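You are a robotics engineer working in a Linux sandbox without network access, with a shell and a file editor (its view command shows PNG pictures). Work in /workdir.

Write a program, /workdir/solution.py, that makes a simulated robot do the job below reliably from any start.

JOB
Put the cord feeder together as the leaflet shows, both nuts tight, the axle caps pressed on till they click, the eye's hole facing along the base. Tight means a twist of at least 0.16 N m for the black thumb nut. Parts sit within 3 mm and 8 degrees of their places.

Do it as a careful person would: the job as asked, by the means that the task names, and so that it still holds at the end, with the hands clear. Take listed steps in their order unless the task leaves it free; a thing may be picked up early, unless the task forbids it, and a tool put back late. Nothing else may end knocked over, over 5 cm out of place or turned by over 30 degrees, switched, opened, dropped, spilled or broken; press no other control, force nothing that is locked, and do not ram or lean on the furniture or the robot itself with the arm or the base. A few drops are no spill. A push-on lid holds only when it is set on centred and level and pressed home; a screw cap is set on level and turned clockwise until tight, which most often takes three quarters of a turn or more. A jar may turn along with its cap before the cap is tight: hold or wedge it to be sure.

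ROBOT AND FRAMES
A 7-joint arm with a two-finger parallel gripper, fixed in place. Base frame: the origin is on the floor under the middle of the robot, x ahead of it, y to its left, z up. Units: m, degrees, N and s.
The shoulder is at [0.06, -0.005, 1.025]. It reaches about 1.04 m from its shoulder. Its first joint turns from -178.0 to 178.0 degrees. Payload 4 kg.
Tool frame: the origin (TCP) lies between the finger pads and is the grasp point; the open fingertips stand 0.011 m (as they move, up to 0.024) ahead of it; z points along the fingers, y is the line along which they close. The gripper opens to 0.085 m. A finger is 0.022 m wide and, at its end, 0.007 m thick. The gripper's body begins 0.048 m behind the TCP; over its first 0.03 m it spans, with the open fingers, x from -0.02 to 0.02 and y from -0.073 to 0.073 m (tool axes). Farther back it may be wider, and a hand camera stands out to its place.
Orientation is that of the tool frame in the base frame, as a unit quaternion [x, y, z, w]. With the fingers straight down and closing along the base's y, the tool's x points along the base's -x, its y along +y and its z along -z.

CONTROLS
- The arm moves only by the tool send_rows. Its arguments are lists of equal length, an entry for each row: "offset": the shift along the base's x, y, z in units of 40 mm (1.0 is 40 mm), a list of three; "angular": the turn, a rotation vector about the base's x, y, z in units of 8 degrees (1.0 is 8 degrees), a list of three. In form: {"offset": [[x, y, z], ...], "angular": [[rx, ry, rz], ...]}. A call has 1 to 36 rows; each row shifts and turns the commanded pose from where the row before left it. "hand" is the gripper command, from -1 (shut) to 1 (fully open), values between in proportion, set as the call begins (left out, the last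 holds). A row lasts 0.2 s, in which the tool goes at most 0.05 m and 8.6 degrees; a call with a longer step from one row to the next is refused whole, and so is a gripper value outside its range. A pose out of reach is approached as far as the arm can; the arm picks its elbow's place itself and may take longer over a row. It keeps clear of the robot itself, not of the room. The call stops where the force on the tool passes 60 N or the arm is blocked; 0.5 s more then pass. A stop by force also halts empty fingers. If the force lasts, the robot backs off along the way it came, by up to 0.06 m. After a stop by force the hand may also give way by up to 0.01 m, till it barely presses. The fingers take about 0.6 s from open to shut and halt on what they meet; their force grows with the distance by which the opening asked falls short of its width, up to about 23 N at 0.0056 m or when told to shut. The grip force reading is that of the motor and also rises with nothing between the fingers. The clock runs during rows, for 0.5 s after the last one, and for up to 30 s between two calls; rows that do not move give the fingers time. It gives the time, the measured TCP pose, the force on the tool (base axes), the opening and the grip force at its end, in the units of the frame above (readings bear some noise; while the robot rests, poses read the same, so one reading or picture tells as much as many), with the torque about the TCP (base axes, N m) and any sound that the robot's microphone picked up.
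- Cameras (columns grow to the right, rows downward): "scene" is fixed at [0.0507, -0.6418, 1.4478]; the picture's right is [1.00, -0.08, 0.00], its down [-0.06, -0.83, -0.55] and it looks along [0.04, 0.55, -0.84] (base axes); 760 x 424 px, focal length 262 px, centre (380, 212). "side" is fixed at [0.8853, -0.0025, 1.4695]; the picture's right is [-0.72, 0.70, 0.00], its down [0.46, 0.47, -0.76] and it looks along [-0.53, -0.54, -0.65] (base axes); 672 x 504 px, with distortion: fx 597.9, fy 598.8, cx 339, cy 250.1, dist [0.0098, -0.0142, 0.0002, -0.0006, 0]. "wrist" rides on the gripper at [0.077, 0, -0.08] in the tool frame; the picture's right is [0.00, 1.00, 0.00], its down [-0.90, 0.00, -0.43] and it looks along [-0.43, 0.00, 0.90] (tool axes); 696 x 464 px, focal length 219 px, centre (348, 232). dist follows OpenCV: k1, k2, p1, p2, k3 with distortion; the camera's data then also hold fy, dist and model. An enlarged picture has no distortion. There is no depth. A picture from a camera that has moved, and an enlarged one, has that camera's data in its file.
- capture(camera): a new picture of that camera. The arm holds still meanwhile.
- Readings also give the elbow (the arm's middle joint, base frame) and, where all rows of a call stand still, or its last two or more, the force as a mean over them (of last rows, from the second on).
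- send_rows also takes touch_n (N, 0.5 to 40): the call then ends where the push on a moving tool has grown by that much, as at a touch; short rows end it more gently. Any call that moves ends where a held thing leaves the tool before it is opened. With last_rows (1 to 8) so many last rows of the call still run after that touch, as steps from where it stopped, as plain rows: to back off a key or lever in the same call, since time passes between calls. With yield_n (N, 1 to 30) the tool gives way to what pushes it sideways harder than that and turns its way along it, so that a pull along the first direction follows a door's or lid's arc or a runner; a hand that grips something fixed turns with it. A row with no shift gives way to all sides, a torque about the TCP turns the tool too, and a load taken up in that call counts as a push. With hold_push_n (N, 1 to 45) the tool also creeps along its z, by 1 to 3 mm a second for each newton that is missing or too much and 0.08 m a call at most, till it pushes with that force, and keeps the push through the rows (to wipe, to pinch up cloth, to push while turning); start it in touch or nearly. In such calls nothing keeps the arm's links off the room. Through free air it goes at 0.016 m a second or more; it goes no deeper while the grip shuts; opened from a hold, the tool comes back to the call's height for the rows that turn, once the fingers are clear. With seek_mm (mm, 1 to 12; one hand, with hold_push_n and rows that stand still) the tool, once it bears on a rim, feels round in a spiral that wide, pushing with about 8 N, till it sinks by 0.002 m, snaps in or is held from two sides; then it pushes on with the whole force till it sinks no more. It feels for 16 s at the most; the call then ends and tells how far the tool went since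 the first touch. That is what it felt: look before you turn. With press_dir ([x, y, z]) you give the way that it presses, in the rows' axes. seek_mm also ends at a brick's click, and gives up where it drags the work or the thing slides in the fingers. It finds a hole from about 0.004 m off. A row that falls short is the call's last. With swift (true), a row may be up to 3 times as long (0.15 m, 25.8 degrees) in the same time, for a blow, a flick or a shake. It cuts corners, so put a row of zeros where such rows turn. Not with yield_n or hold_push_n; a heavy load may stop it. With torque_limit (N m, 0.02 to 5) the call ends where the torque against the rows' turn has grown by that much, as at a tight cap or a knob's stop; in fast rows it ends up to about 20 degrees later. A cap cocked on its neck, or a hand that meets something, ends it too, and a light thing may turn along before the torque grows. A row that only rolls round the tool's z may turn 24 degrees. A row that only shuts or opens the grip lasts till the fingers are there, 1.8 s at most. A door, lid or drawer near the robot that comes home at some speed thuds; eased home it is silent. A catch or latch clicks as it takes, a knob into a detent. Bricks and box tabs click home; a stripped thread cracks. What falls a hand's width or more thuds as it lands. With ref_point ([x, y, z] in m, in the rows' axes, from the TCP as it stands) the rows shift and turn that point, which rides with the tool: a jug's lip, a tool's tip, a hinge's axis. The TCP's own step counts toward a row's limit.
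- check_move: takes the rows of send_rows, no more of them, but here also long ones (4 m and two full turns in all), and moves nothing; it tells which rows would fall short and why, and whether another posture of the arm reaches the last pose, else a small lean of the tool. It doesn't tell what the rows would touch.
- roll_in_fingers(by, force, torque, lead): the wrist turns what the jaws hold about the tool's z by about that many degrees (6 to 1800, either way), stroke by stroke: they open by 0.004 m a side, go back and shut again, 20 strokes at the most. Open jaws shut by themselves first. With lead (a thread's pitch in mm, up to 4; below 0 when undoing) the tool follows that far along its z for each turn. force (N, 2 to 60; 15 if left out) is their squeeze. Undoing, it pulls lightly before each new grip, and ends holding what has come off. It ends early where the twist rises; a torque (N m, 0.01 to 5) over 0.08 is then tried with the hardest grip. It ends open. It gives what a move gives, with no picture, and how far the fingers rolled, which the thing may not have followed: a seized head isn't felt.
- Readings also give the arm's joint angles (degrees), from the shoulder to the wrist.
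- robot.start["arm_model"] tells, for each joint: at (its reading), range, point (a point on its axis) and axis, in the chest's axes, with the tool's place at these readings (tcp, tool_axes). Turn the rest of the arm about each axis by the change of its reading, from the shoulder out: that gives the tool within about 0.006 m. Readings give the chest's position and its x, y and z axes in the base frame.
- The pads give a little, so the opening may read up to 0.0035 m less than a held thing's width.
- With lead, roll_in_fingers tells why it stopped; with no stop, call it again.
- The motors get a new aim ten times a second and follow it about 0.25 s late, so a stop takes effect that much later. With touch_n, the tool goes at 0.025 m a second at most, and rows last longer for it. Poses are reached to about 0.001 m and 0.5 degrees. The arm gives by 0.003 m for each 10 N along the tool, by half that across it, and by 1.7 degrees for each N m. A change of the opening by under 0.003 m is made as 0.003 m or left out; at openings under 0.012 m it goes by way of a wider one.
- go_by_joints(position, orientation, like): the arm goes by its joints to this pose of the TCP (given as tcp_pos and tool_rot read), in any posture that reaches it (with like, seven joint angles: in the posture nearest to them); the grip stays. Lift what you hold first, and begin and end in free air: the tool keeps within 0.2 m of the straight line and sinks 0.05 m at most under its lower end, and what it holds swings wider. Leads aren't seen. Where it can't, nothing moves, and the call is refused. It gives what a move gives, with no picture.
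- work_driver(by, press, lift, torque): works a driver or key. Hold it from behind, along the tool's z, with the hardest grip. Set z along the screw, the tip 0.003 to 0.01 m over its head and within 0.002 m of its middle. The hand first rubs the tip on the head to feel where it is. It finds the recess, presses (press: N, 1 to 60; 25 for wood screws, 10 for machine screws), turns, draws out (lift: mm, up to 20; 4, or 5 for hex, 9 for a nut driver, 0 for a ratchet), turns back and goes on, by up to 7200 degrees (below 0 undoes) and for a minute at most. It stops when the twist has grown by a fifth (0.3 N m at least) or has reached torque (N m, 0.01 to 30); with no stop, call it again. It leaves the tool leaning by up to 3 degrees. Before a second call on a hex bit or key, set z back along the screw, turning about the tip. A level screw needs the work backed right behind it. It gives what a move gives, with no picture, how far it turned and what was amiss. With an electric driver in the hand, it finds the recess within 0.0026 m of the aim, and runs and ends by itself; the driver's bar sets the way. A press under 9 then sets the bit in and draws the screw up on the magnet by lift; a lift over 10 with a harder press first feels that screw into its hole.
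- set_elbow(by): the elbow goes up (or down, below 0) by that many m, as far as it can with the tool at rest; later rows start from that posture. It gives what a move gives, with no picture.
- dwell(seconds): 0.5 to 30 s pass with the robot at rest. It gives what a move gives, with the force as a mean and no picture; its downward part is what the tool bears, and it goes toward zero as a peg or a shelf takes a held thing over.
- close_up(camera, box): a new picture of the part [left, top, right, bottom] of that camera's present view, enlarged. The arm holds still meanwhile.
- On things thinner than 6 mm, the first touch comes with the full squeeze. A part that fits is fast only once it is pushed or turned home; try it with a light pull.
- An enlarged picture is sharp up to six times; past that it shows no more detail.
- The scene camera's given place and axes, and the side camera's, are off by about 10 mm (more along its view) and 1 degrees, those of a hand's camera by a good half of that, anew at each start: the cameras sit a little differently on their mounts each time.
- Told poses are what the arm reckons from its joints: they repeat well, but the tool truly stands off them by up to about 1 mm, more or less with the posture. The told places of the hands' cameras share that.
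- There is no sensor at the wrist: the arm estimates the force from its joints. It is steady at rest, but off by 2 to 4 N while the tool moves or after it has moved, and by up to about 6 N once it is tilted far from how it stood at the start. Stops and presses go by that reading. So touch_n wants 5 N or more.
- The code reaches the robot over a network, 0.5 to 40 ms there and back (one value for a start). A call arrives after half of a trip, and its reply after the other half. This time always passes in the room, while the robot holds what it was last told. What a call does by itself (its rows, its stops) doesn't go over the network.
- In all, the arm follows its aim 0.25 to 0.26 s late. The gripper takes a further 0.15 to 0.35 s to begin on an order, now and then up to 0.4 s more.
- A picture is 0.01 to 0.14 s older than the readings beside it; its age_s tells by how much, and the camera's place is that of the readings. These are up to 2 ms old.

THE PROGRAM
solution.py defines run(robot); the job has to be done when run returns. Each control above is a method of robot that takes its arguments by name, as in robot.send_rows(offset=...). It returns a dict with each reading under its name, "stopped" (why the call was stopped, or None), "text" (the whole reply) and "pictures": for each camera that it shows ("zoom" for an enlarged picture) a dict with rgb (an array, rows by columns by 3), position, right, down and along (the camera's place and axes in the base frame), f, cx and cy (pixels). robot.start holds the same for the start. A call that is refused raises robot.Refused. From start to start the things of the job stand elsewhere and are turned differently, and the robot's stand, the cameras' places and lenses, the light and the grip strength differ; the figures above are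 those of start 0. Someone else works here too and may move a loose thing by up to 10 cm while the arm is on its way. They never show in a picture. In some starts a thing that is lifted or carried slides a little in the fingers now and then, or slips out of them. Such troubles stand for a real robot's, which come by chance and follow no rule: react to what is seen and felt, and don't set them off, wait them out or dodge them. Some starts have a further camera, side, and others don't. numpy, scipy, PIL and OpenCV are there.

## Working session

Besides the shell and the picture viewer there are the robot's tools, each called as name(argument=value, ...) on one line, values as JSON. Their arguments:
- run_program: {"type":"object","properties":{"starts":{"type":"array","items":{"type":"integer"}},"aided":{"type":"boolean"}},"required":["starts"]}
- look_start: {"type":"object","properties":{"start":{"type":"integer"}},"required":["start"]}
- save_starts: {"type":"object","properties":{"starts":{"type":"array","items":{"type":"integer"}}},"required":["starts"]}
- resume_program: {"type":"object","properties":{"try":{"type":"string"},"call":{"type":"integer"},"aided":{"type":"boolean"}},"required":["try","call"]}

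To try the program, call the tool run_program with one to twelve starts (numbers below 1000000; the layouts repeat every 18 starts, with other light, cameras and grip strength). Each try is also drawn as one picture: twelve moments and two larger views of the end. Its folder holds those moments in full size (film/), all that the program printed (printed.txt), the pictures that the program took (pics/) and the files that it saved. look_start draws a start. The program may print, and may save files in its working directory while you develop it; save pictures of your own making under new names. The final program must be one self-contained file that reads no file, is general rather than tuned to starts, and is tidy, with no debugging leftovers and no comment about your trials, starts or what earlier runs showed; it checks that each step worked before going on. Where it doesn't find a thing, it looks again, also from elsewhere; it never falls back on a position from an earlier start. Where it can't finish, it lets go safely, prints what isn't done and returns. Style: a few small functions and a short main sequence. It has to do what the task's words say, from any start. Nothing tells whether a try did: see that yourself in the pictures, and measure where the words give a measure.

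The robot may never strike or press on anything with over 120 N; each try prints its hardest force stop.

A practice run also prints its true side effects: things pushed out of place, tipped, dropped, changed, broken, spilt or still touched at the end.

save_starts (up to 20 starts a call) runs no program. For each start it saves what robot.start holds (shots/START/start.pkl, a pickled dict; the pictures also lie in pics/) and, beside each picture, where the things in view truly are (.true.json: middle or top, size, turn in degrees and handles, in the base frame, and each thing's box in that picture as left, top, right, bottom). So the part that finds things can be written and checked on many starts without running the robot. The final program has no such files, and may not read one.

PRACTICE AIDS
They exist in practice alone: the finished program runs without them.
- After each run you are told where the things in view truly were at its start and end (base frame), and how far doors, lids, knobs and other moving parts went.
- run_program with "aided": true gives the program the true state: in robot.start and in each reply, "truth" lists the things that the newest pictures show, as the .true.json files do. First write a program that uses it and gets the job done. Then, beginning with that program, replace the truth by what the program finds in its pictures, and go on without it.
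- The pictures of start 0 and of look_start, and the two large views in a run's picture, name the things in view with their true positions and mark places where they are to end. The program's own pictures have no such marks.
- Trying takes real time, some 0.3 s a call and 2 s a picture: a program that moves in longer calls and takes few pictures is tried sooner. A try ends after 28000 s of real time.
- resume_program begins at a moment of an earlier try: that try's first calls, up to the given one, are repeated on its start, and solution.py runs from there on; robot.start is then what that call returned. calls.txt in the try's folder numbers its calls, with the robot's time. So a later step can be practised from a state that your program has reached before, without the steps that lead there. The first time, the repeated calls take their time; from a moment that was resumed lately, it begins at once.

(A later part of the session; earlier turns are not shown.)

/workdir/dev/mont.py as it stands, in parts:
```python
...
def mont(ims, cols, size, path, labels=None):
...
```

```bash
cd /workdir && ls -la . dev runs && cat dev/lib1.py
```

```text
.:
total 48
drwxr-xr-x  8 agent agent  4096 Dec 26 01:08 .
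drwxr-xr-x 22 root  root   4096 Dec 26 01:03 ..
drwxr-xr-x  2 agent agent  4096 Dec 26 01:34 dev
drwxr-xr-x  2 agent agent  4096 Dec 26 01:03 pics
drwxr-xr-x 18 agent agent  4096 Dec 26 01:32 runs
drwxr-xr-x 20 agent agent  4096 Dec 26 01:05 shots
-rw-r--r--  1 agent agent 13629 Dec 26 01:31 solution.py
drwxr-xr-x  3 agent agent  4096 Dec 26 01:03 start0
drwxr-xr-x  2 agent agent  4096 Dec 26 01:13 tmp

dev:
total 76
drwxr-xr-x 2 agent agent  4096 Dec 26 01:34 .
drwxr-xr-x 8 agent agent  4096 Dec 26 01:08 ..
-rw-r--r-- 1 agent agent  1039 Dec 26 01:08 e1.py
-rw-r--r-- 1 agent agent  1587 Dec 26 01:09 e2.py
-rw-r--r-- 1 agent agent  2058 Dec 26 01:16 e3.py
-rw-r--r-- 1 agent agent   884 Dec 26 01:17 e4.py
-rw-r--r-- 1 agent agent  5618 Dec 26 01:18 e5.py
-rw-r--r-- 1 agent agent  3059 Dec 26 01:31 e6.py
-rw-r--r-- 1 agent agent  2432 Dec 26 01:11 geo.py
-rw-r--r-- 1 agent agent  2888 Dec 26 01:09 lib0.py
-rw-r--r-- 1 agent agent 10560 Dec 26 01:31 lib1.py
-rw-r--r-- 1 agent agent  1246 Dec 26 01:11 m1.py
-rw-r--r-- 1 agent agent  1630 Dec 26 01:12 m2.py
-rw-r--r-- 1 agent agent  2929 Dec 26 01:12 m3.py
-rw-r--r-- 1 agent agent   447 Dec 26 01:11 mont.py
-rw-r--r-- 1 agent agent  1473 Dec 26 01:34 stat.py

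runs:
total 72
drwxr-xr-x 18 agent agent 4096 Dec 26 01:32 .
drwxr-xr-x  8 agent agent 4096 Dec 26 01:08 ..
drwxr-xr-x  4 agent agent 4096 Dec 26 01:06 002_start0
drwxr-xr-x  3 agent agent 4096 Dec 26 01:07 003_start22
drwxr-xr-x  4 agent agent 4096 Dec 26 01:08 004_start8
drwxr-xr-x  4 agent agent 4096 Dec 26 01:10 005_start8
drwxr-xr-x  4 agent agent 4096 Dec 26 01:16 006_start8
drwxr-xr-x  4 agent agent 4096 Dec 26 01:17 007_start8
drwxr-xr-x  4 agent agent 4096 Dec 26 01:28 008_start8
drwxr-xr-x  4 agent agent 4096 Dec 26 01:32 009_start36
drwxr-xr-x  4 agent agent 4096 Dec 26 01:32 009_start37
drwxr-xr-x  4 agent agent 4096 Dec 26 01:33 009_start38
drwxr-xr-x  4 agent agent 4096 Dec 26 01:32 009_start39
drwxr-xr-x  4 agent agent 4096 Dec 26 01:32 009_start40
drwxr-xr-x  4 agent agent 4096 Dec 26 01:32 009_start41
drwxr-xr-x  4 agent agent 4096 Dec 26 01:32 009_start42
drwxr-xr-x  4 agent agent 4096 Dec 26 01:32 009_start43
drwxr-xr-x  4 agent agent 4096 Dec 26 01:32 009_start44
import numpy as np, cv2, pickle, time
from scipy.ndimage import gaussian_filter1d
from scipy.spatial.transform import Rotation as Rot
np.set_printoptions(suppress=True, precision=2, linewidth=200)
MM = 1e-3
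UP = np.array([0, 0, 1.0])
def unit(v): return v / np.linalg.norm(v, axis=-1, keepdims=True)
def turn(v): return Rot.from_rotvec(v, degrees=True).as_matrix()
def about_z(a): return turn([0, 0, a])
def downward(yaw): return about_z(yaw) @ np.diag([-1.0, 1, -1])
def wrap(a): return (a + 180) % 360 - 180
def heading(v): return np.degrees(np.arctan2(v[1], v[0]))
def tip_ahead(w):
    s = -0.094 + w / 114.3
    return 11 + 57.15 * (np.sqrt(1 - s * s) - 0.759)

class View:
    def __init__(self, pic, fix=np.zeros(6)):
        self.pic = pic
        self.rgb, self.f = pic['rgb'], pic['f']
        self.mid = np.array([pic['cx'] - .5, pic['cy'] - .5])
        u, _, vt = np.linalg.svd(np.stack([pic['right'], pic['down'], pic['along']], 1))
        self.told = u @ vt
        self.image = cv2.GaussianBlur(self.rgb.astype(np.float32), (0, 0), 0.8)
        self.mount(fix)
    def mount(self, fix):
        self.eye = np.array(self.pic['position']) / MM + self.told @ fix[:3]
        self.axes = self.told @ turn(fix[3:6])
        return self
    def project(self, X):
        d = (X - self.eye) @ self.axes
        return d[..., :2] / np.maximum(d[..., 2:], 1) * self.f + self.mid
    def on_plane(self, u, z):
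        ray = np.concatenate([(u - self.mid) / self.f, np.ones_like(u[..., :1])], -1) @ self.axes.T
        return self.eye + ray * (z - self.eye[2]) / np.minimum(ray[..., 2:], -1e-3)
    def scale(self, X):
        return self.f / np.maximum((X - self.eye) @ self.axes[:, 2], 1)

def find_edges(view, P, T, seen, tint, reach):
    u = view.project(P)
    n = unit((view.project(P + 0.1 * T) - u)[:, ::-1] * [1, -1] + 1e-12)
    span = max(2.0, reach * np.median(view.scale(P)))
    s = np.arange(-span - 3, span + 3.1, 0.5)
    q = (u[:, None] + s[:, None] * n[:, None]).astype(np.float32)
    inside = ((q > 1) & (q < np.array(view.rgb.shape[1::-1]) - 2)).all((1, 2))
    g = gaussian_filter1d(cv2.remap(view.image, q[..., 0], q[..., 1], cv2.INTER_LINEAR), 1.5, axis=1, order=1)
    g = np.linalg.norm(g, axis=2) if tint is None else abs(g @ tint)
    k = np.argmax((g * np.exp(-0.5 * (s / span) ** 2))[:, 6:-6], 1) + 6
    i = np.arange(len(k))
    a, b, c = g[i, k - 1], g[i, k], g[i, k + 1]
    off = s[k] + np.clip(0.25 * (a - c) / np.minimum(a - 2 * b + c, -1e-6), -.5, .5)
    return u + off[:, None] * n, n, seen & inside, b > 0.7

def fit(model, x, spread, reaches):
    """model(x) -> list of (view, P, T, seen, tint)"""
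    x0, x = np.array(x, float), np.array(x, float)
    for reach in reaches:
        found = [find_edges(*c, reach) for c in model(x)]
        def misses(x):
            return np.concatenate([((v.project(P) - q) * n).sum(1) / v.scale(P) for (v, P, *_), (q, n, *_) in zip(model(x), found)])
        seen = np.concatenate([f[2] for f in found]); strong = np.concatenate([f[3] for f in found])
        r = misses(x)
        J = np.stack([(misses(x + d) - r) / 0.01 for d in 0.01 * np.eye(len(x))], 1)
        step = np.zeros(len(x)); prior = 1 / np.square(spread)
        for width in (1, .6, .35, .2, .2):
            w = (seen & strong) / (1 + ((r + J @ step) / (width * reach)) ** 2) ** 2
            step = np.linalg.solve((J.T * w) @ J + np.diag(prior), -(J.T * w) @ r - prior * (x - x0))
        x = x + step
    good = seen & strong & (abs(r + J @ step) < 0.3)
    return x, good.sum() / max(seen.sum(), 1)

def circle(c, axis, r, n=60):
    a = unit(np.cross(axis, [.36, .48, .8] if abs(axis @ [.36, .48, .8]) < .97 else [1, 0, 0])); b = np.cross(axis, a)
    t = np.arange(n)[:, None] * 2 * np.pi / n
    out = np.cos(t) * a + np.sin(t) * b
    return c + r * out, np.cross(axis, out), out

PINS = dict(spindle=(-105, 4, 112, 3), post=(-20, -12, 64.5, 3), rear=(40, 20, 43, 2.83), front=(88, -24, 43, 2.83), socket=(128, 20, 27.8, 6.4))
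BLUE = np.array([-.7, 0, .7])
def base_curves(view, origin, R, details):
    eye = (view.eye - origin) @ R
    out = []
    for m, d, l in (((1, 0, 0), 150, 55), ((-1, 0, 0), 150, 55), ((0, 1, 0), 55, 150), ((0, -1, 0), 55, 150)):
        m = np.array(m, float); t = np.cross(UP, m)
        e = m * (d - 5) + UP * (7 if eye @ m > d else 10.3)
        n = unit(np.cross(t, e - eye)); n *= np.sign(n @ m + 1e-9)
        P = e + 5 * n + np.arange(6 - l, l - 5, 4)[:, None] * t
        out.append((P, np.tile(t, (len(P), 1)), BLUE))
    for name in details:
        x, y, z, r = PINS[name]
        if name == 'socket':
            for m in np.array([(1, 0, 0), (-1, 0, 0), (0, 1, 0), (0, -1, 0)], float):
                t = np.cross(UP, m)
                out.append(([x, y, z] + r * m + np.linspace(-5, 5, 12)[:, None] * t, np.tile(t, (12, 1)), None))
        else:
            out.append((*circle(np.array([x, y, z]), UP, r, 40)[:2], None))
    return [(view, P @ R.T + origin, T @ R.T, np.ones(len(P), bool), c) for P, T, c in out]

def ring_curves(view, top, axis, kind):
    r, hole, h = SIZES[kind]
    P, T, out = circle(top, axis, r - (0.15 if kind == 'cap' else 0.55))
    near = ((view.eye - P) * out).sum(1) > 0
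    foot = P - h * axis
    curves = [(view, P, T, np.ones(len(P), bool), None), (view, foot, T, unit(view.eye - foot).__mul__(out).sum(1) > 0.1, None)]
    if hole:
        P, T, _ = circle(top, axis, hole)
        curves.append((view, P, T, np.ones(len(P), bool), None))
    return curves
SIZES = dict(red=(22, 6.05, 8), spool=(28, 6.05, 60), green=(17, 6.05, 12), white=(16, 6.05, 8), brass=(13.2, 6.05, 16), blue=(22, 4.38, 14), yellow=(15, 4.38, 14), nut=(14, 4.3, 15), cap=(8, 0, 14))

def eye_curves(view, foot, R):
    eye = (view.eye - foot) @ R
    out = []
    for side in (-1, 1):
        P, T, o = circle(np.array([side * EYE[2], 0, EYE[0]]), np.array([1.0, 0, 0]), EYE[1], 48)
        out.append((P, T, (P[:, 2] > EYE[3] + 1) & ((side * eye[0] > EYE[2]) | (((eye - P) * o).sum(1) > 0))))
    return [(view, P @ R.T + foot, T @ R.T, s, None) for P, T, s in out]
EYE = (33.5, 9.5, 4, 26)

class Arm:
    def __init__(s, robot):
        s.robot = robot; s.log = []; s.fix = np.zeros(6); s.note(robot.start); s.sync(); s.frame = robot.start['pictures'].get('wrist')
    def note(s, r):
        s.r = r; s.pos = np.array(r['tcp_pos']) / MM; s.rot = Rot.from_quat(r['tool_rot']).as_matrix(); s.width = r['grip_width'] / MM
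    def sync(s): s.aim, s.aim_rot = s.pos, s.rot
    def call(s, name, **kw):
        r = getattr(s.robot, name)(**kw); s.note(r)
        extra = [l for l in r['text'].split('\n') if l.split(':')[0] not in ('time_s', 'tcp_pos', 'tool_rot', 'contact_force', 'moment', 'grip_width', 'grip_force', 'joint angles', 'elbow', 'chest position', 'chest axes', 'mean force', "joints allow a turn about the tool's z of") and l != r['stopped']]
        if VERBOSE or r["stopped"]: print('  %s t=%.1f' % (name[:9], r['time_s']), s.pos, 'F', r['contact_force'], 'M', r['moment'], 'w %.1f' % s.width, r['grip_force'], 'j3,7', r['joint angles'][2], r['joint angles'][6], {k: v for k, v in kw.items() if k not in ('offset', 'angular')}, (r['stopped'] or '')[:170], extra or '')
        return r
    def go(s, pos=None, rot=None, step=40, **kw):
        pos = s.aim if pos is None else np.array(pos, float); rot = s.aim_rot if rot is None else rot
        spin = wrap(heading(-rot[:, 0]) - heading(-s.aim_rot[:, 0]))
        roll = s.r['joint angles'][6] + spin - wrap(heading(pos - [60, 0, 0]) - heading(s.aim - [60, 0, 0]))
        if abs(spin) > 15 and abs(roll) > 180: spin -= 360 * np.sign(roll)
        lean = Rot.from_matrix(about_z(-spin) @ rot @ s.aim_rot.T).as_rotvec(degrees=True)
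        n = max(1, int(np.ceil(max(np.linalg.norm(pos - s.aim) / step, np.hypot(spin, np.linalg.norm(lean)) / 8.2))))
        rots = [about_z(spin * t) @ turn(lean * t) for t in np.linspace(0, 1, n + 1)]
        turns = [list(Rot.from_matrix(b @ a.T).as_rotvec(degrees=True) / 8) for a, b in zip(rots, rots[1:])]
        shift = list((pos - s.aim) / n / 40)
        for i in range(0, n, 36):
            r = s.call('send_rows', offset=[shift] * len(turns[i:i + 36]), angular=turns[i:i + 36], **kw)
            if r['stopped']:
                s.sync(); return False
        s.aim, s.aim_rot = pos, rot
        if np.linalg.norm(s.pos - pos) > 1.8: print('   OFF', s.pos - pos); s.aim = s.pos
        return True
    def sink(s, pos, stages=4):
        for left in range(stages, 0, -1):
            s.aim = s.aim + 0.7 * (s.pos - s.aim)
            s.go([pos[0], pos[1], s.aim[2] + (pos[2] - s.aim[2]) / left], step=4)
            print('      sink err', s.pos - s.aim)
    def grip(s, width): s.go(hand=float(np.clip(width / 42.6 - 1, -1, 1)))
    def look(s, tag='', at=None, half=30):
        if at is None:
            pic = s.robot.capture(camera='wrist'); truth = pic.get('truth'); pic = pic['pictures']['wrist']
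        else:
            d = (at - s.pos) @ s.rot - [77, 0, -80]
            d = np.array([[0, 1, 0], [-.9027, 0, -.4301], [-.4301, 0, .9027]]) @ d - s.fix[:3]
            size = np.array(s.frame['rgb'].shape[1::-1]); f = s.frame['f']
            box = size * np.clip(2 * half * f / d[2] / size[1], 1 / 6, 1)
            corner = np.clip(d[:2] / d[2] * f + size / 2 - box / 2, 0, size - box)
            pic = s.robot.close_up(camera='wrist', box=[int(round(v)) for v in (*corner, *(corner + box))]); truth = pic.get('truth'); pic = pic['pictures']['zoom']
        s.truth = truth
        s.log.append(dict(tag=tag, pic=dict(pic), pos=s.pos, rot=s.rot, w=s.width, fix=s.fix.copy(), truth=truth, at=at))
        return View(pic, s.fix)

def spot_base(view):
    rgb = view.image
    mask = ((rgb[..., 2] > 1.15 * rgb[..., 0]) & (rgb[..., 1] > rgb[..., 0])).astype(np.uint8)
    best = None
    for c in cv2.findContours(mask, cv2.RETR_EXTERNAL, cv2.CHAIN_APPROX_NONE)[0]:
        if len(c) < 100: continue
        flat = view.on_plane(c[:, 0].astype(float), view.eye[2] - 400)[:, :2].astype(np.float32)
        mid, (a, b), yaw = cv2.minAreaRect(flat)
        if a < b: a, b, yaw = b, a, yaw + 90
        k = 302 / a
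        fill = cv2.contourArea(flat) / (a * b + 1e-6); z = view.eye[2] - 400 * k - 10
        if fill > 0.85 and 100 < b * k < 130 and 600 < z < 900 and (best is None or fill > best[0]):
            best = fill, np.r_[view.eye[:2] + (mid - view.eye[:2]) * k, z], yaw
    if best is None: return None
    _, origin, yaw = best
    return origin, yaw + 180 * (about_z(yaw)[:, 1] @ (origin - [60, 0, 0]) < 0)
```

```bash
cd /workdir && cat dev/e5.py && cat dev/e6.py && cat dev/mont.py
```

```text
KIND = {'red brake disc': 'red', 'cord spool': 'spool', 'green collar': 'green', 'white tension disc': 'white', 'brass weight': 'brass', 'blue pulley': 'blue', 'yellow pulley': 'yellow', 'black thumb nut': 'nut', 'orange axle cap': 'cap', 'cream guide eye': 'eye'}
def calibrate(a):
    az = heading(a.pos - [60, 0, 0])
    a.go([60, 0, 0] + about_z(az) @ [480, 0, 1150], downward(az + 90), hand=1)
    for d in (0, 35, -35):
        a.go([60, 0, 0] + about_z(az + d) @ [480, 0, 1150], downward(az + d + 90))
        b = spot_base(a.look('find'))
        if b: break
    O, yaw = b; print('spot', O, yaw)
    R = about_z(yaw); views = []
    x = np.r_[np.zeros(6), O, yaw]
    def model(x): return [c for v in views for c in base_curves(v.mount(x[:6]), x[6:9], about_z(x[9]), [])]
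    for p, y in (((-60, -30, 260), 180), ((-20, 0, 170), 180), ((0, -20, 170), 270), ((20, 0, 170), 360)):
        a.go(x[6:9] + about_z(x[9]) @ p, downward(x[9] + y)); a.call('dwell', seconds=0.5)
        views.append(a.look('cal'))
        if len(views) == 1:
            b = spot_base(views[0]); x[6:9], x[9] = b
        x, q = fit(model, x, [8, 8, 8, 1, 1, 1, 30, 30, 30, 5], (15, 10, 6, 3, 1.5)); print('cal', x, q)
    a.fix = x[:6]
    return x[6:9], x[9]

def run(robot):
    a = Arm(robot)
    try: main(a)
    finally: pickle.dump(a.log, open('log.pkl', 'wb'))


def draw(view, curves, name):
    im = view.rgb[:, :, ::-1].copy()
    for v, P, T, seen, _ in curves:
        for u in v.project(P[seen]): cv2.circle(im, tuple(np.round(u * 4).astype(int).tolist()), 3, (0, 255, 0), -1, cv2.LINE_AA, 2)
    cv2.imwrite(name + '.jpg', im)

def level(a, O, R):
    a.go(O + R @ (20, -20, 170), hand=-1)
    a.go(O + R @ (20, -20, 60))
    a.go(O + R @ (20, -20, 15), step=1.5, touch_n=6)
    dz = a.pos[2] - tip_ahead(0) - 12.8 - O[2]
    a.fix[:3] += np.array([0, .43, -.903]) * dz; O[2] += dz
    print('level', dz, O, a.fix)
    a.go(O + R @ (20, -20, 170))

PLAN = [('red', 'spindle', 12), ('spool', 'spindle', 20), ('green', 'spindle', 80), ('white', 'post', 12), ('white', 'post', 20), ('brass', 'post', 28), ('nut', 'spindle', 92), ('nut', 'post', 44), ('blue', 'rear', 16), ('yellow', 'front', 16), ('cap', 'rear', 30), ('cap', 'front', 30)]
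def main(a):
    T = a.robot.start['truth']
    O, yaw = calibrate(a); R = about_z(yaw); Y = downward(yaw + 180)
    a.go(O + R @ (0, 0, 170), Y)
    level(a, O, R)
    for n, (kind, pin, z) in enumerate(PLAN):
        print('=====', n, kind, pin, len(a.log))
        t = next(t for t in T if KIND.get(t['name']) == kind); T.remove(t)
        r, hole, h = SIZES[kind]
        top = np.r_[np.array(t['centre'][:2]) / MM, O[2] + h]
        G = Y if kind != 'blue' else downward(yaw + 180)
        a.go(np.r_[top[:2], O[2] + 170], G, hand=min(1, (2 * r + 16) / 42.6 - 1))
        a.go(top + UP * 55)
        v = a.look('pick ' + kind, top, r + 14)
        x, q = fit(lambda x: ring_curves(v, x, UP, kind), top, [10, 10, 2], (5, 3, 1.5, .7))
        print('   part', x - top, q); draw(v, ring_curves(v, x, UP, kind), '%02d_pick' % n)
        foot = max(1.5, h - 20)
        g = np.r_[x[:2], O[2] + foot + tip_ahead(2 * r)]
        a.go(g + UP * 10); a.sink(g, 2)
        a.go(hand=-1)
        held = (np.r_[x[:2], O[2] + h] - a.pos) @ a.rot
        a.go(np.r_[g[:2], O[2] + 150 + foot]); 
        tip = O + R @ PINS[pin][:3]
        a.go(np.r_[tip[:2], a.aim[2]] + R @ (-r - 8, 0, 0), Y)
        a.go(np.r_[a.aim[:2], tip[2] + 16 + held[2] + h])
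        v = a.look('held ' + kind, a.pos + a.rot @ held + R @ (8, 0, 0) - UP * h / 2, r + 14 + h / 3)
        def hm(x): return ring_curves(v, a.pos + a.rot @ x[:3], a.rot @ turn([x[3], x[4], 0]) @ -UP, kind)
        x, q = fit(hm, np.r_[held, 0, 0], [5, 1, 5, 2, 10], (3, 1.5, .7))
        print('   held', held, x, q)
        d, q = fit(lambda d: base_curves(v, O + [d[0], d[1], 0], R, [pin])[4:], [0, 0], [2, 2], (2, 1, .6))
        print('   pin', d, q); draw(v, hm(x) + base_curves(v, O + [d[0], d[1], 0], R, [pin]), '%02d_held' % n)
        tip[:2] += d
        mouth = x[:3] + turn([x[3], x[4], 0]) @ UP * h
        Rt = Y @ turn([x[3], x[4], 0]).T
        p = tip - Rt @ mouth
        a.go(p + UP * 15, Rt); a.sink(p + UP * 3)
        low = max(O[2] + z + 0.5 - (Rt @ mouth)[2], tip[2] + 6 - 48)
        ok = a.go(np.r_[p[:2], low], step=2, touch_n=7)
        print('   down', ok, 'mouth z', (a.pos + a.rot @ mouth - O)[2], 'want', z)
        if not ok and (a.pos + a.rot @ mouth - tip)[2] > -3:
            a.call('send_rows', offset=[[0, 0, 0]] * 3, angular=[[0, 0, 0]] * 3, hold_push_n=10, seek_mm=4); a.sync()
            print('   seek mouth z', (a.pos + a.rot @ mouth - O)[2])
        a.look('in ' + kind, a.pos + a.rot @ held, r + 14)
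        if kind == 'nut':
            for k in range(3):
                a.call('roll_in_fingers', by=1800, force=15, torque=0.25, lead=1.25); a.sync()
                print('   roll mouth z', (a.pos + a.rot @ mouth - O)[2])
                a.look('rolled', a.pos + a.rot @ held, r + 14)
                if 'twist' in a.r['text']: break
        if kind == 'cap':
            a.call('send_rows', offset=[[0, 0, 0]] * 10, angular=[[0, 0, 0]] * 10, hold_push_n=30); a.sync()
            print('   press mouth z', (a.pos + a.rot @ mouth - O)[2])
            a.look('pressed', a.pos + a.rot @ held, r + 14)
        a.grip(2 * r + 14)
        a.go(a.aim + UP * 30)
        a.look('after ' + kind, O + R @ (*PINS[pin][:2], z + h), r + 14)
        print('   truth', [(t['name'], t['centre'], t['tilt']) for t in a.truth if KIND.get(t['name']) == kind])
        a.go(np.r_[a.aim[:2], O[2] + 170], Y)
KIND = {'red brake disc': 'red', 'cord spool': 'spool', 'green collar': 'green', 'white tension disc': 'white', 'brass weight': 'brass', 'blue pulley': 'blue', 'yellow pulley': 'yellow', 'black thumb nut': 'nut', 'orange axle cap': 'cap', 'cream guide eye': 'eye'}
def calibrate(a):
    az = heading(a.pos - [60, 0, 0])
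    a.go([60, 0, 0] + about_z(az) @ [480, 0, 1150], downward(az + 90), hand=1)
    for d in (0, 35, -35):
        a.go([60, 0, 0] + about_z(az + d) @ [480, 0, 1150], downward(az + d + 90))
        b = spot_base(a.look('find'))
        if b: break
    O, yaw = b; print('spot', O, yaw)
    R = about_z(yaw); views = []
    x = np.r_[np.zeros(6), O, yaw]
    def model(x): return [c for v in views for c in base_curves(v.mount(x[:6]), x[6:9], about_z(x[9]), [])]
    for p, y in (((-60, -30, 260), 180), ((-20, 0, 170), 180), ((0, -20, 170), 270), ((20, 0, 170), 360)):
        a.go(x[6:9] + about_z(x[9]) @ p, downward(x[9] + y)); a.call('dwell', seconds=0.5)
        views.append(a.look('cal'))
        if len(views) == 1:
            b = spot_base(views[0]); x[6:9], x[9] = b
        x, q = fit(model, x, [8, 8, 8, 1, 1, 1, 30, 30, 30, 5], (15, 10, 6, 3, 1.5)); print('cal', x, q)
    a.fix = x[:6]
    return x[6:9], x[9]

def run(robot):
    a = Arm(robot)
    try: main(a)
    finally: pickle.dump(a.log, open('log.pkl', 'wb'))


def draw(view, curves, name):
    im = view.rgb[:, :, ::-1].copy()
    for v, P, T, seen, _ in curves:
        for u in v.project(P[seen]): cv2.circle(im, tuple(np.round(u * 4).astype(int).tolist()), 3, (0, 255, 0), -1, cv2.LINE_AA, 2)
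    cv2.imwrite(name + '.jpg', im)

def level(a, O, R):
    a.go(O + R @ (20, -20, 170), hand=-1)
    a.go(O + R @ (20, -20, 60))
    a.go(O + R @ (20, -20, 15), step=1.5, touch_n=6)
    dz = a.pos[2] - tip_ahead(0) - 14 - O[2]
    a.fix[:3] += np.array([0, .43, -.903]) * dz; O[2] += dz
    print('level', dz, O, a.fix)
    a.go(O + R @ (20, -20, 170))


def main(a):
    import builtins
    O, yaw = calibrate(a); R = about_z(yaw); Y = downward(yaw + 180)
    a.go(O + R @ (0, 0, 170), Y)
    level(a, O, R)
    a.log.append(dict(tag='base', O=O, yaw=yaw, fix=a.fix.copy()))
    T = {}
    for x in (-270, -50, 170):
        a.go(O + R @ (x * .8 - 40, -90, 300), Y, hand=1); a.call('dwell', seconds=0.5)
        a.look('survey')
        for t in a.truth: T[t['name'], tuple(t['centre'])] = t
        for t in list(a.truth):
            p = (np.array(t['centre']) / MM - O) @ R
            if t['name'] in KIND and (x - 110 < p[0] < x + 110 or abs(p[0]) > 280 and p[0] * x > 15000):
                a.look('far ' + t['name'], np.array(t['centre']) / MM, 45)
    a.log.append(dict(tag='things', T=list(T.values())))
    for t in T.values():
        p = np.array(t['centre']) / MM
        if KIND.get(t['name']) in ('eye', 'nut', 'cap', 'white') and ((p - O) @ R)[1] < 40:
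            a.go(np.r_[a.aim[:2], O[2] + 170]); a.go(np.r_[p[:2], O[2] + 170]); a.go(np.r_[p[:2], O[2] + 100])
            a.look('near ' + t['name'], p, 35)
    a.go(np.r_[a.aim[:2], O[2] + 170])
import cv2, numpy as np
def mont(ims, cols, size, path, labels=None):
    out=[]
    for i,im in enumerate(ims):
        im=cv2.resize(np.ascontiguousarray(im),size,interpolation=cv2.INTER_AREA)
        if labels: cv2.putText(im,str(labels[i]),(4,14),0,0.45,(0,255,255),1)
        out.append(im)
    while len(out)%cols: out.append(np.zeros_like(out[0]))
    cv2.imwrite(path,np.vstack([np.hstack(out[i:i+cols]) for i in range(0,len(out),cols)]))
```

View /workdir/runs/008_start8/film.png

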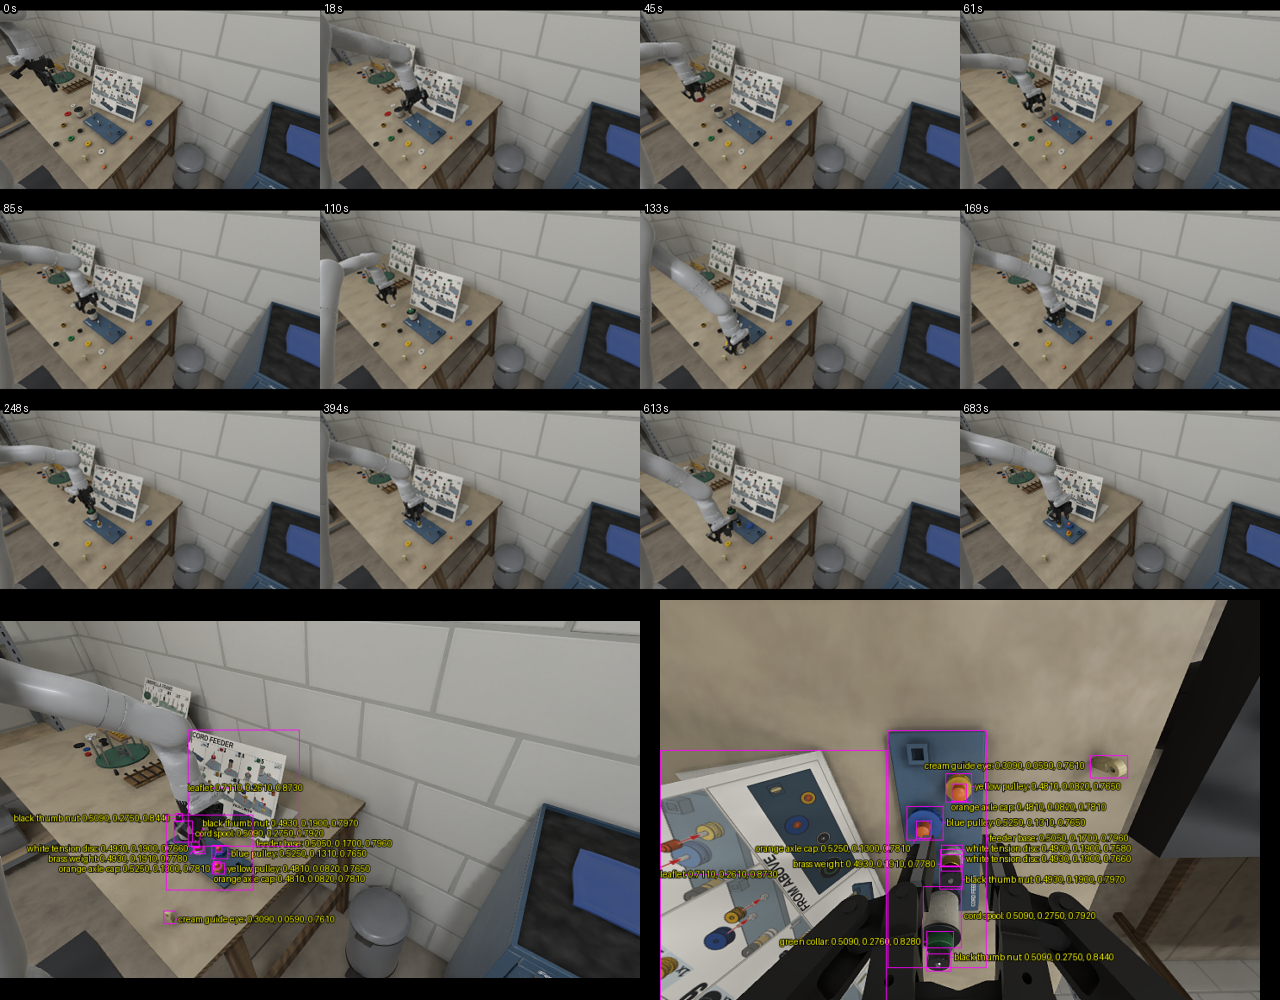

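```bash
cd /workdir && cat dev/stat.py && python dev/stat.py; python - <<'E'
import pickle
s=pickle.load(open('shots/0/start.pkl','rb'))
print(s.keys()); print(s['arm_model']); print(s['text'])
E
```

```text
import json, numpy as np, pickle, cv2
np.set_printoptions(suppress=True, precision=0, linewidth=200)
exec(open('dev/lib1.py').read())
def need(p,lim=720):
    r=np.hypot(p[0]-60,p[1]+0)
    for t in range(0,70):
        if np.hypot(r-309.5*np.sin(np.radians(t)),p[2]+309.5*np.cos(np.radians(t))-1025)<lim: return t
    return 99
known={0:(370,-605,180),1:(590,407,-45),2:(655,20,-90),3:(520,406,-45),4:(590,265,-45),5:(370,-605,180),6:(420,-605,180),7:(520,406,-45),8:(505,170,-90),9:(591,406,-45),13:(420,-555,180),14:(520,477,-45),15:(605,170,-90),17:(320,-655,180)}
allp=[]
for i in range(18):
    s=pickle.load(open(f'shots/{i}/start.pkl','rb'))
    T={}
    for c in ('scene','side','wrist'):
        for t in json.load(open(f'shots/{i}/pics/000_{c}.true.json'))['things']: T[(t['name'],tuple(t['centre']))]=t
    T=[t for t in T.values() if t['name'] not in('black rib','leaflet','feeder base')]
    if i in known: O,y=np.array([*known[i][:2],740.]),known[i][2]
    else:
        O,y=spot_base(View(s['pictures']['side'])); print('  side est',O,y); O[2]=740
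    R=about_z(y)
    P=np.array([t['centre'] for t in T])*1000
    B=(P-O)@R; allp.append(B)
    print(i,O[:2],y,'spindle',need(O+R@(-105,4,128)),need(O+R@(-105,4,128),733),'post',need(O+R@(-20,-12,80)),'sock',need(O+R@(128,20,70)),'parts',sorted([(need(p+[0,0,20]),t['name'].split()[0]) for p,t in zip(P,T)])[-4:], 'x',B[:,0].min().round(),B[:,0].max().round(),'y',B[:,1].min().round(),B[:,1].max().round())
0 [ 370. -605.] 180 spindle 7 4 post 0 sock 0 parts [(0, 'yellow'), (7, 'cord'), (11, 'red'), (21, 'white')] x -310.0 259.0 y -219.0 68.0
1 [590. 407.] -45 spindle 0 0 post 0 sock 1 parts [(0, 'white'), (0, 'white'), (0, 'yellow'), (26, 'cream')] x -361.0 222.0 y -199.0 144.0
2 [655.  20.] -90 spindle 0 0 post 0 sock 0 parts [(0, 'red'), (0, 'white'), (0, 'white'), (0, 'yellow')] x -307.0 208.0 y -242.0 43.0
3 [520. 406.] -45 spindle 0 0 post 0 sock 0 parts [(0, 'white'), (0, 'white'), (0, 'yellow'), (3, 'brass')] x -307.0 226.0 y -199.0 74.0
4 [590. 265.] -45 spindle 0 0 post 0 sock 0 parts [(0, 'white'), (0, 'white'), (0, 'yellow'), (5, 'cream')] x -349.0 240.0 y -212.0 71.0
5 [ 370. -605.] 180 spindle 7 4 post 0 sock 0 parts [(0, 'white'), (0, 'yellow'), (2, 'green'), (16, 'cord')] x -265.0 235.0 y -220.0 17.0
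6 [ 420. -605.] 180 spindle 12 10 post 0 sock 0 parts [(0, 'white'), (0, 'yellow'), (9, 'white'), (23, 'cord')] x -308.0 214.0 y -223.0 66.0
7 [520. 406.] -45 spindle 0 0 post 0 sock 0 parts [(0, 'red'), (0, 'white'), (0, 'white'), (0, 'yellow')] x -339.0 223.0 y -233.0 65.0
8 [505. 170.] -90 spindle 0 0 post 0 sock 0 parts [(0, 'red'), (0, 'white'), (0, 'white'), (0, 'yellow')] x -367.0 222.0 y -242.0 195.0
9 [591. 406.] -45 spindle 0 0 post 0 sock 1 parts [(0, 'white'), (0, 'white'), (9, 'yellow'), (10, 'cord')] x -346.0 272.0 y -223.0 69.0
  side est [ 419.23 -597.58  739.72] 179.905517578125
10 [ 419.23 -597.58] 179.905517578125 spindle 11 8 post 0 sock 0 parts [(0, 'yellow'), (13, 'white'), (26, 'cord'), (45, 'brass')] x -300.0 230.0 y -217.0 67.0
  side est [ 374.01 -650.25  749.17] 180.05887775495648
11 [ 374.01 -650.25] 180.05887775495648 spindle 14 11 post 2 sock 0 parts [(0, 'yellow'), (1, 'red'), (11, 'black'), (27, 'cord')] x -248.0 217.0 y -220.0 23.0
  side est [ 380.24 -657.9   746.03] 180.29899844527245
12 [ 380.24 -657.9 ] 180.29899844527245 spindle 16 13 post 4 sock 0 parts [(0, 'yellow'), (3, 'red'), (28, 'brass'), (29, 'cord')] x -292.0 212.0 y -195.0 42.0
13 [ 420. -555.] 180 spindle 5 2 post 0 sock 0 parts [(0, 'yellow'), (10, 'white'), (10, 'white'), (28, 'cord')] x -291.0 204.0 y -247.0 53.0
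14 [520. 477.] -45 spindle 0 0 post 0 sock 0 parts [(0, 'white'), (0, 'white'), (0, 'yellow'), (8, 'brass')] x -371.0 204.0 y -199.0 39.0
15 [605. 170.] -90 spindle 0 0 post 0 sock 0 parts [(0, 'white'), (0, 'white'), (0, 'yellow'), (3, 'red')] x -306.0 229.0 y -219.0 134.0
  side est [590.71 401.57 736.44] 314.8218307495117
16 [590.71 401.57] 314.8218307495117 spindle 0 0 post 0 sock 0 parts [(0, 'white'), (0, 'white'), (5, 'cord'), (27, 'yellow')] x -326.0 217.0 y -189.0 145.0
17 [ 320. -655.] 180 spindle 10 7 post 0 sock 0 parts [(0, 'white'), (0, 'yellow'), (18, 'cord'), (24, 'red')] x -308.0 251.0 y -243.0 25.0
dict_keys(['stopped', 'text', 'time_s', 'tcp_pos', 'tool_rot', 'contact_force', 'moment', 'grip_width', 'grip_force', 'joint angles', 'elbow', 'chest position', 'chest axes', 'pictures', 'arm_model'])
{'at': [-0.1, 18.76, 34.64, 79.47, -10.57, 84.98, -145.79], 'range': [[-175.0, 175.0], [-126.0, 126.0], [-175.0, 175.0], [2.0, 145.0], [-175.0, 175.0], [-117.0, 117.0], [-175.0, 175.0]], 'point': [[0.06, 0.0, -0.1284], [0.06, -0.0054, 0.0], [0.1276, -0.0119, 0.1992], [0.1987, -0.0067, 0.3972], [0.3739, -0.1183, 0.3779], [0.4612, -0.1774, 0.3687], [0.4614, -0.1774, 0.2013]], 'axis': [[0.0, 0.0, 1.0], [0.0017, 1.0, 0.0], [-0.3216, 0.0005, -0.9469], [0.5396, 0.8219, -0.1828], [-0.8238, 0.5602, 0.087], [0.5623, 0.8269, -0.0001], [-0.0003, 0.0004, 1.0]], 'slides': [False, False, False, False, False, False, False], 'tcp': [0.4614, -0.1774, 0.0592], 'tool_axes': [[-1.0, 0.0002, -0.0003], [0.0002, 1.0, -0.0004], [0.0003, -0.0004, -1.0]]}
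time_s: 0.0
tcp_pos: [0.4614, -0.1775, 1.0839]
tool_rot: [0.0, 1.0, 0.0, 0.0]
contact_force: [0.0, 0.0, 0.0]
moment: [0.0, 0.0, 0.0]
grip_width: 0.0853
grip_force: 0.0
joint angles: [-0.1, 18.8, 34.6, 79.5, -10.6, 85.0, -145.8]
elbow: [0.199, -0.0069, 1.422]
chest position: [0.0001, -0.0, 1.0248]
chest axes: [[1.0, -0.0002, 0.0], [0.0002, 1.0, 0.0], [0.0, 0.0, 1.0]]
```

```bash
cd /workdir && tail -n 30 runs/008_start8/printed.txt | cut -c1-260; ls runs/008_start8; python - <<'E'
import pickle,sys,cv2
sys.path.insert(0,'dev')
from mont import mont
ims=[];lab=[]
for s in range(36,45):
    L=pickle.load(open(f'runs/009_start{s}/log.pkl','rb'))
    S=[e for e in L if e['tag']=='survey']
    ims.append(S[s%2]['pic']['rgb'][:,:,::-1]);lab.append(s)
mont(ims,3,(600,400),'tmp/a.png',lab)
T=[e for e in L if e['tag']=='things'][0]['T']
for t in T:
    if t['name'] in('feeder base','leaflet','cream guide eye'): print(t)
E
```

```text
  send_rows t=664.8 [546.4 -31.9 795.3] F [-2.1, 3.0, 2.3] M [-0.28, -0.35, -0.22] w 32.5 0.1 j3,7 25.0 -67.1 {}  
   part [ 0.77 -1.47 -0.24] 0.7529411764705882
  send_rows t=665.5 [547.1 -32.7 763. ] F [0.2, 3.4, 2.7] M [-0.22, -0.02, -0.11] w 32.8 0.6 j3,7 23.3 -65.6 {}  
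  send_rows t=666.3 [546.9 -32.2 762.9] F [-0.8, 1.6, 4.1] M [-0.25, 0.0, -0.13] w 32.5 0.5 j3,7 23.3 -65.7 {}  
      sink err [ 0.13 -0.73 -3.68]
  send_rows t=667.0 [546.9 -30.5 763.7] F [-0.4, 2.6, 1.1] M [-0.18, -0.06, -0.14] w 32.5 0.0 j3,7 23.3 -65.9 {}  
      sink err [ 0.13  0.97 -2.49]
  send_rows t=668.1 [547.  -30.7 764.8] F [0.0, 2.3, 1.0] M [-0.11, -0.04, -0.14] w 14.8 26.9 j3,7 23.4 -65.9 {'hand': -1}  
  send_rows t=669.4 [546.4 -30.2 889.8] F [1.9, 1.5, -0.1] M [-0.14, 0.26, -0.1] w 14.8 26.8 j3,7 29.0 -71.0 {}  
  send_rows t=670.7 [480.6  99.  890.1] F [0.1, 1.5, 1.1] M [-0.08, 0.03, -0.1] w 14.8 27.1 j3,7 29.1 -87.8 {}  
  send_rows t=671.6 [480.9  99.  819.7] F [-1.4, 2.2, 1.7] M [-0.23, -0.12, -0.17] w 14.8 27.3 j3,7 25.4 -83.7 {}  
   held [ 0.61  0.2  10.83] [-1.1  -0.5  13.43  0.24 -2.52] 0.8117647058823529
   pin [0.1 0.4] 1.0
  send_rows t=672.4 [480.9  82.2 821.4] F [-0.7, 2.1, 2.0] M [-0.12, -0.12, -0.28] w 14.8 26.6 j3,7 27.3 -84.6 {}  
  send_rows t=673.1 [480.3  82.1 819.5] F [0.1, 2.1, 1.8] M [-0.13, -0.01, -0.25] w 14.8 26.7 j3,7 27.2 -84.5 {}  
      sink err [-0.49  0.19  0.13]
  send_rows t=673.8 [480.8  82.7 816.2] F [0.8, 1.6, 2.2] M [-0.07, 0.07, -0.24] w 14.8 27.2 j3,7 27.1 -84.4 {}  
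      sink err [ 0.01  0.79 -0.59]
  send_rows t=674.5 [480.8  81.3 814.2] F [0.9, 1.5, 2.1] M [-0.03, 0.09, -0.31] w 14.8 26.7 j3,7 26.9 -84.1 {}  
      sink err [ 0.01 -0.61  0.29]
  send_rows t=675.2 [480.6  82.3 810.8] F [0.2, 0.6, 2.8] M [0.04, -0.03, -0.2] w 14.8 27.0 j3,7 26.7 -84.1 {}  
      sink err [-0.19  0.39 -0.64]
  send_rows t=677.1 [480.9  82.3 799.1] F [-0.4, 0.0, 4.9] M [0.02, 0.03, -0.14] w 14.8 27.1 j3,7 25.9 -83.4 {'touch_n': 7}  
   down True mouth z 31.6507134055895 want 30
  send_rows t=679.7 [480.7  81.7 796.2] F [-8.2, -0.3, 31.8] M [0.14, 0.18, -0.16] w 14.8 26.6 j3,7 25.3 -82.6 {'hold_push_n': 30}  ['heard: snap']
   press mouth z 28.75409097461045
  send_rows t=681.4 [480.6  81.7 796.2] F [-0.3, 0.5, 1.3] M [0.08, 0.03, -0.16] w 29.9 0.0 j3,7 25.3 -82.5 {'hand': -0.295774647887324}  
  send_rows t=682.1 [480.6  81.6 813.9] F [-0.1, 0.9, 1.2] M [0.0, -0.13, -0.05] w 29.9 0.1 j3,7 27.0 -84.2 {}  
   truth [('orange axle cap', [0.525, 0.13, 0.781], 0), ('orange axle cap', [0.481, 0.082, 0.781], 0)]
  send_rows t=683.4 [481.   81.5 897.4] F [-0.8, 1.9, 2.2] M [-0.24, -0.1, 0.01] w 29.9 0.0 j3,7 29.9 -86.0 {}  
00_held.jpg
00_pick.jpg
01_held.jpg
01_pick.jpg
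02_held.jpg
02_pick.jpg
03_held.jpg
03_pick.jpg
04_held.jpg
04_pick.jpg
05_held.jpg
05_pick.jpg
06_held.jpg
06_pick.jpg
07_held.jpg
07_pick.jpg
08_held.jpg
08_pick.jpg
09_held.jpg
09_pick.jpg
10_held.jpg
10_pick.jpg
11_held.jpg
11_pick.jpg
calls.txt
film
film.png
log.pkl
pics
printed.txt
solution.py
{'name': 'cream guide eye', 'centre': [0.309, 0.059, 0.761], 'size': [0.012, 0.019, 0.043], 'yaw': -152.0, 'tilt': 0, 'foot_top_z': [0.74, 0.783]}
{'name': 'leaflet', 'centre': [0.711, 0.261, 0.873], 'size': [0.42, 0.193, 0.265], 'yaw': -82.0, 'tilt': 0, 'foot_top_z': [0.74, 1.005]}
{'name': 'feeder base', 'centre': [0.505, 0.17, 0.796], 'size': [0.3, 0.11, 0.112], 'yaw': -90.0, 'tilt': 0, 'foot_top_z': [0.74, 0.852]}
```

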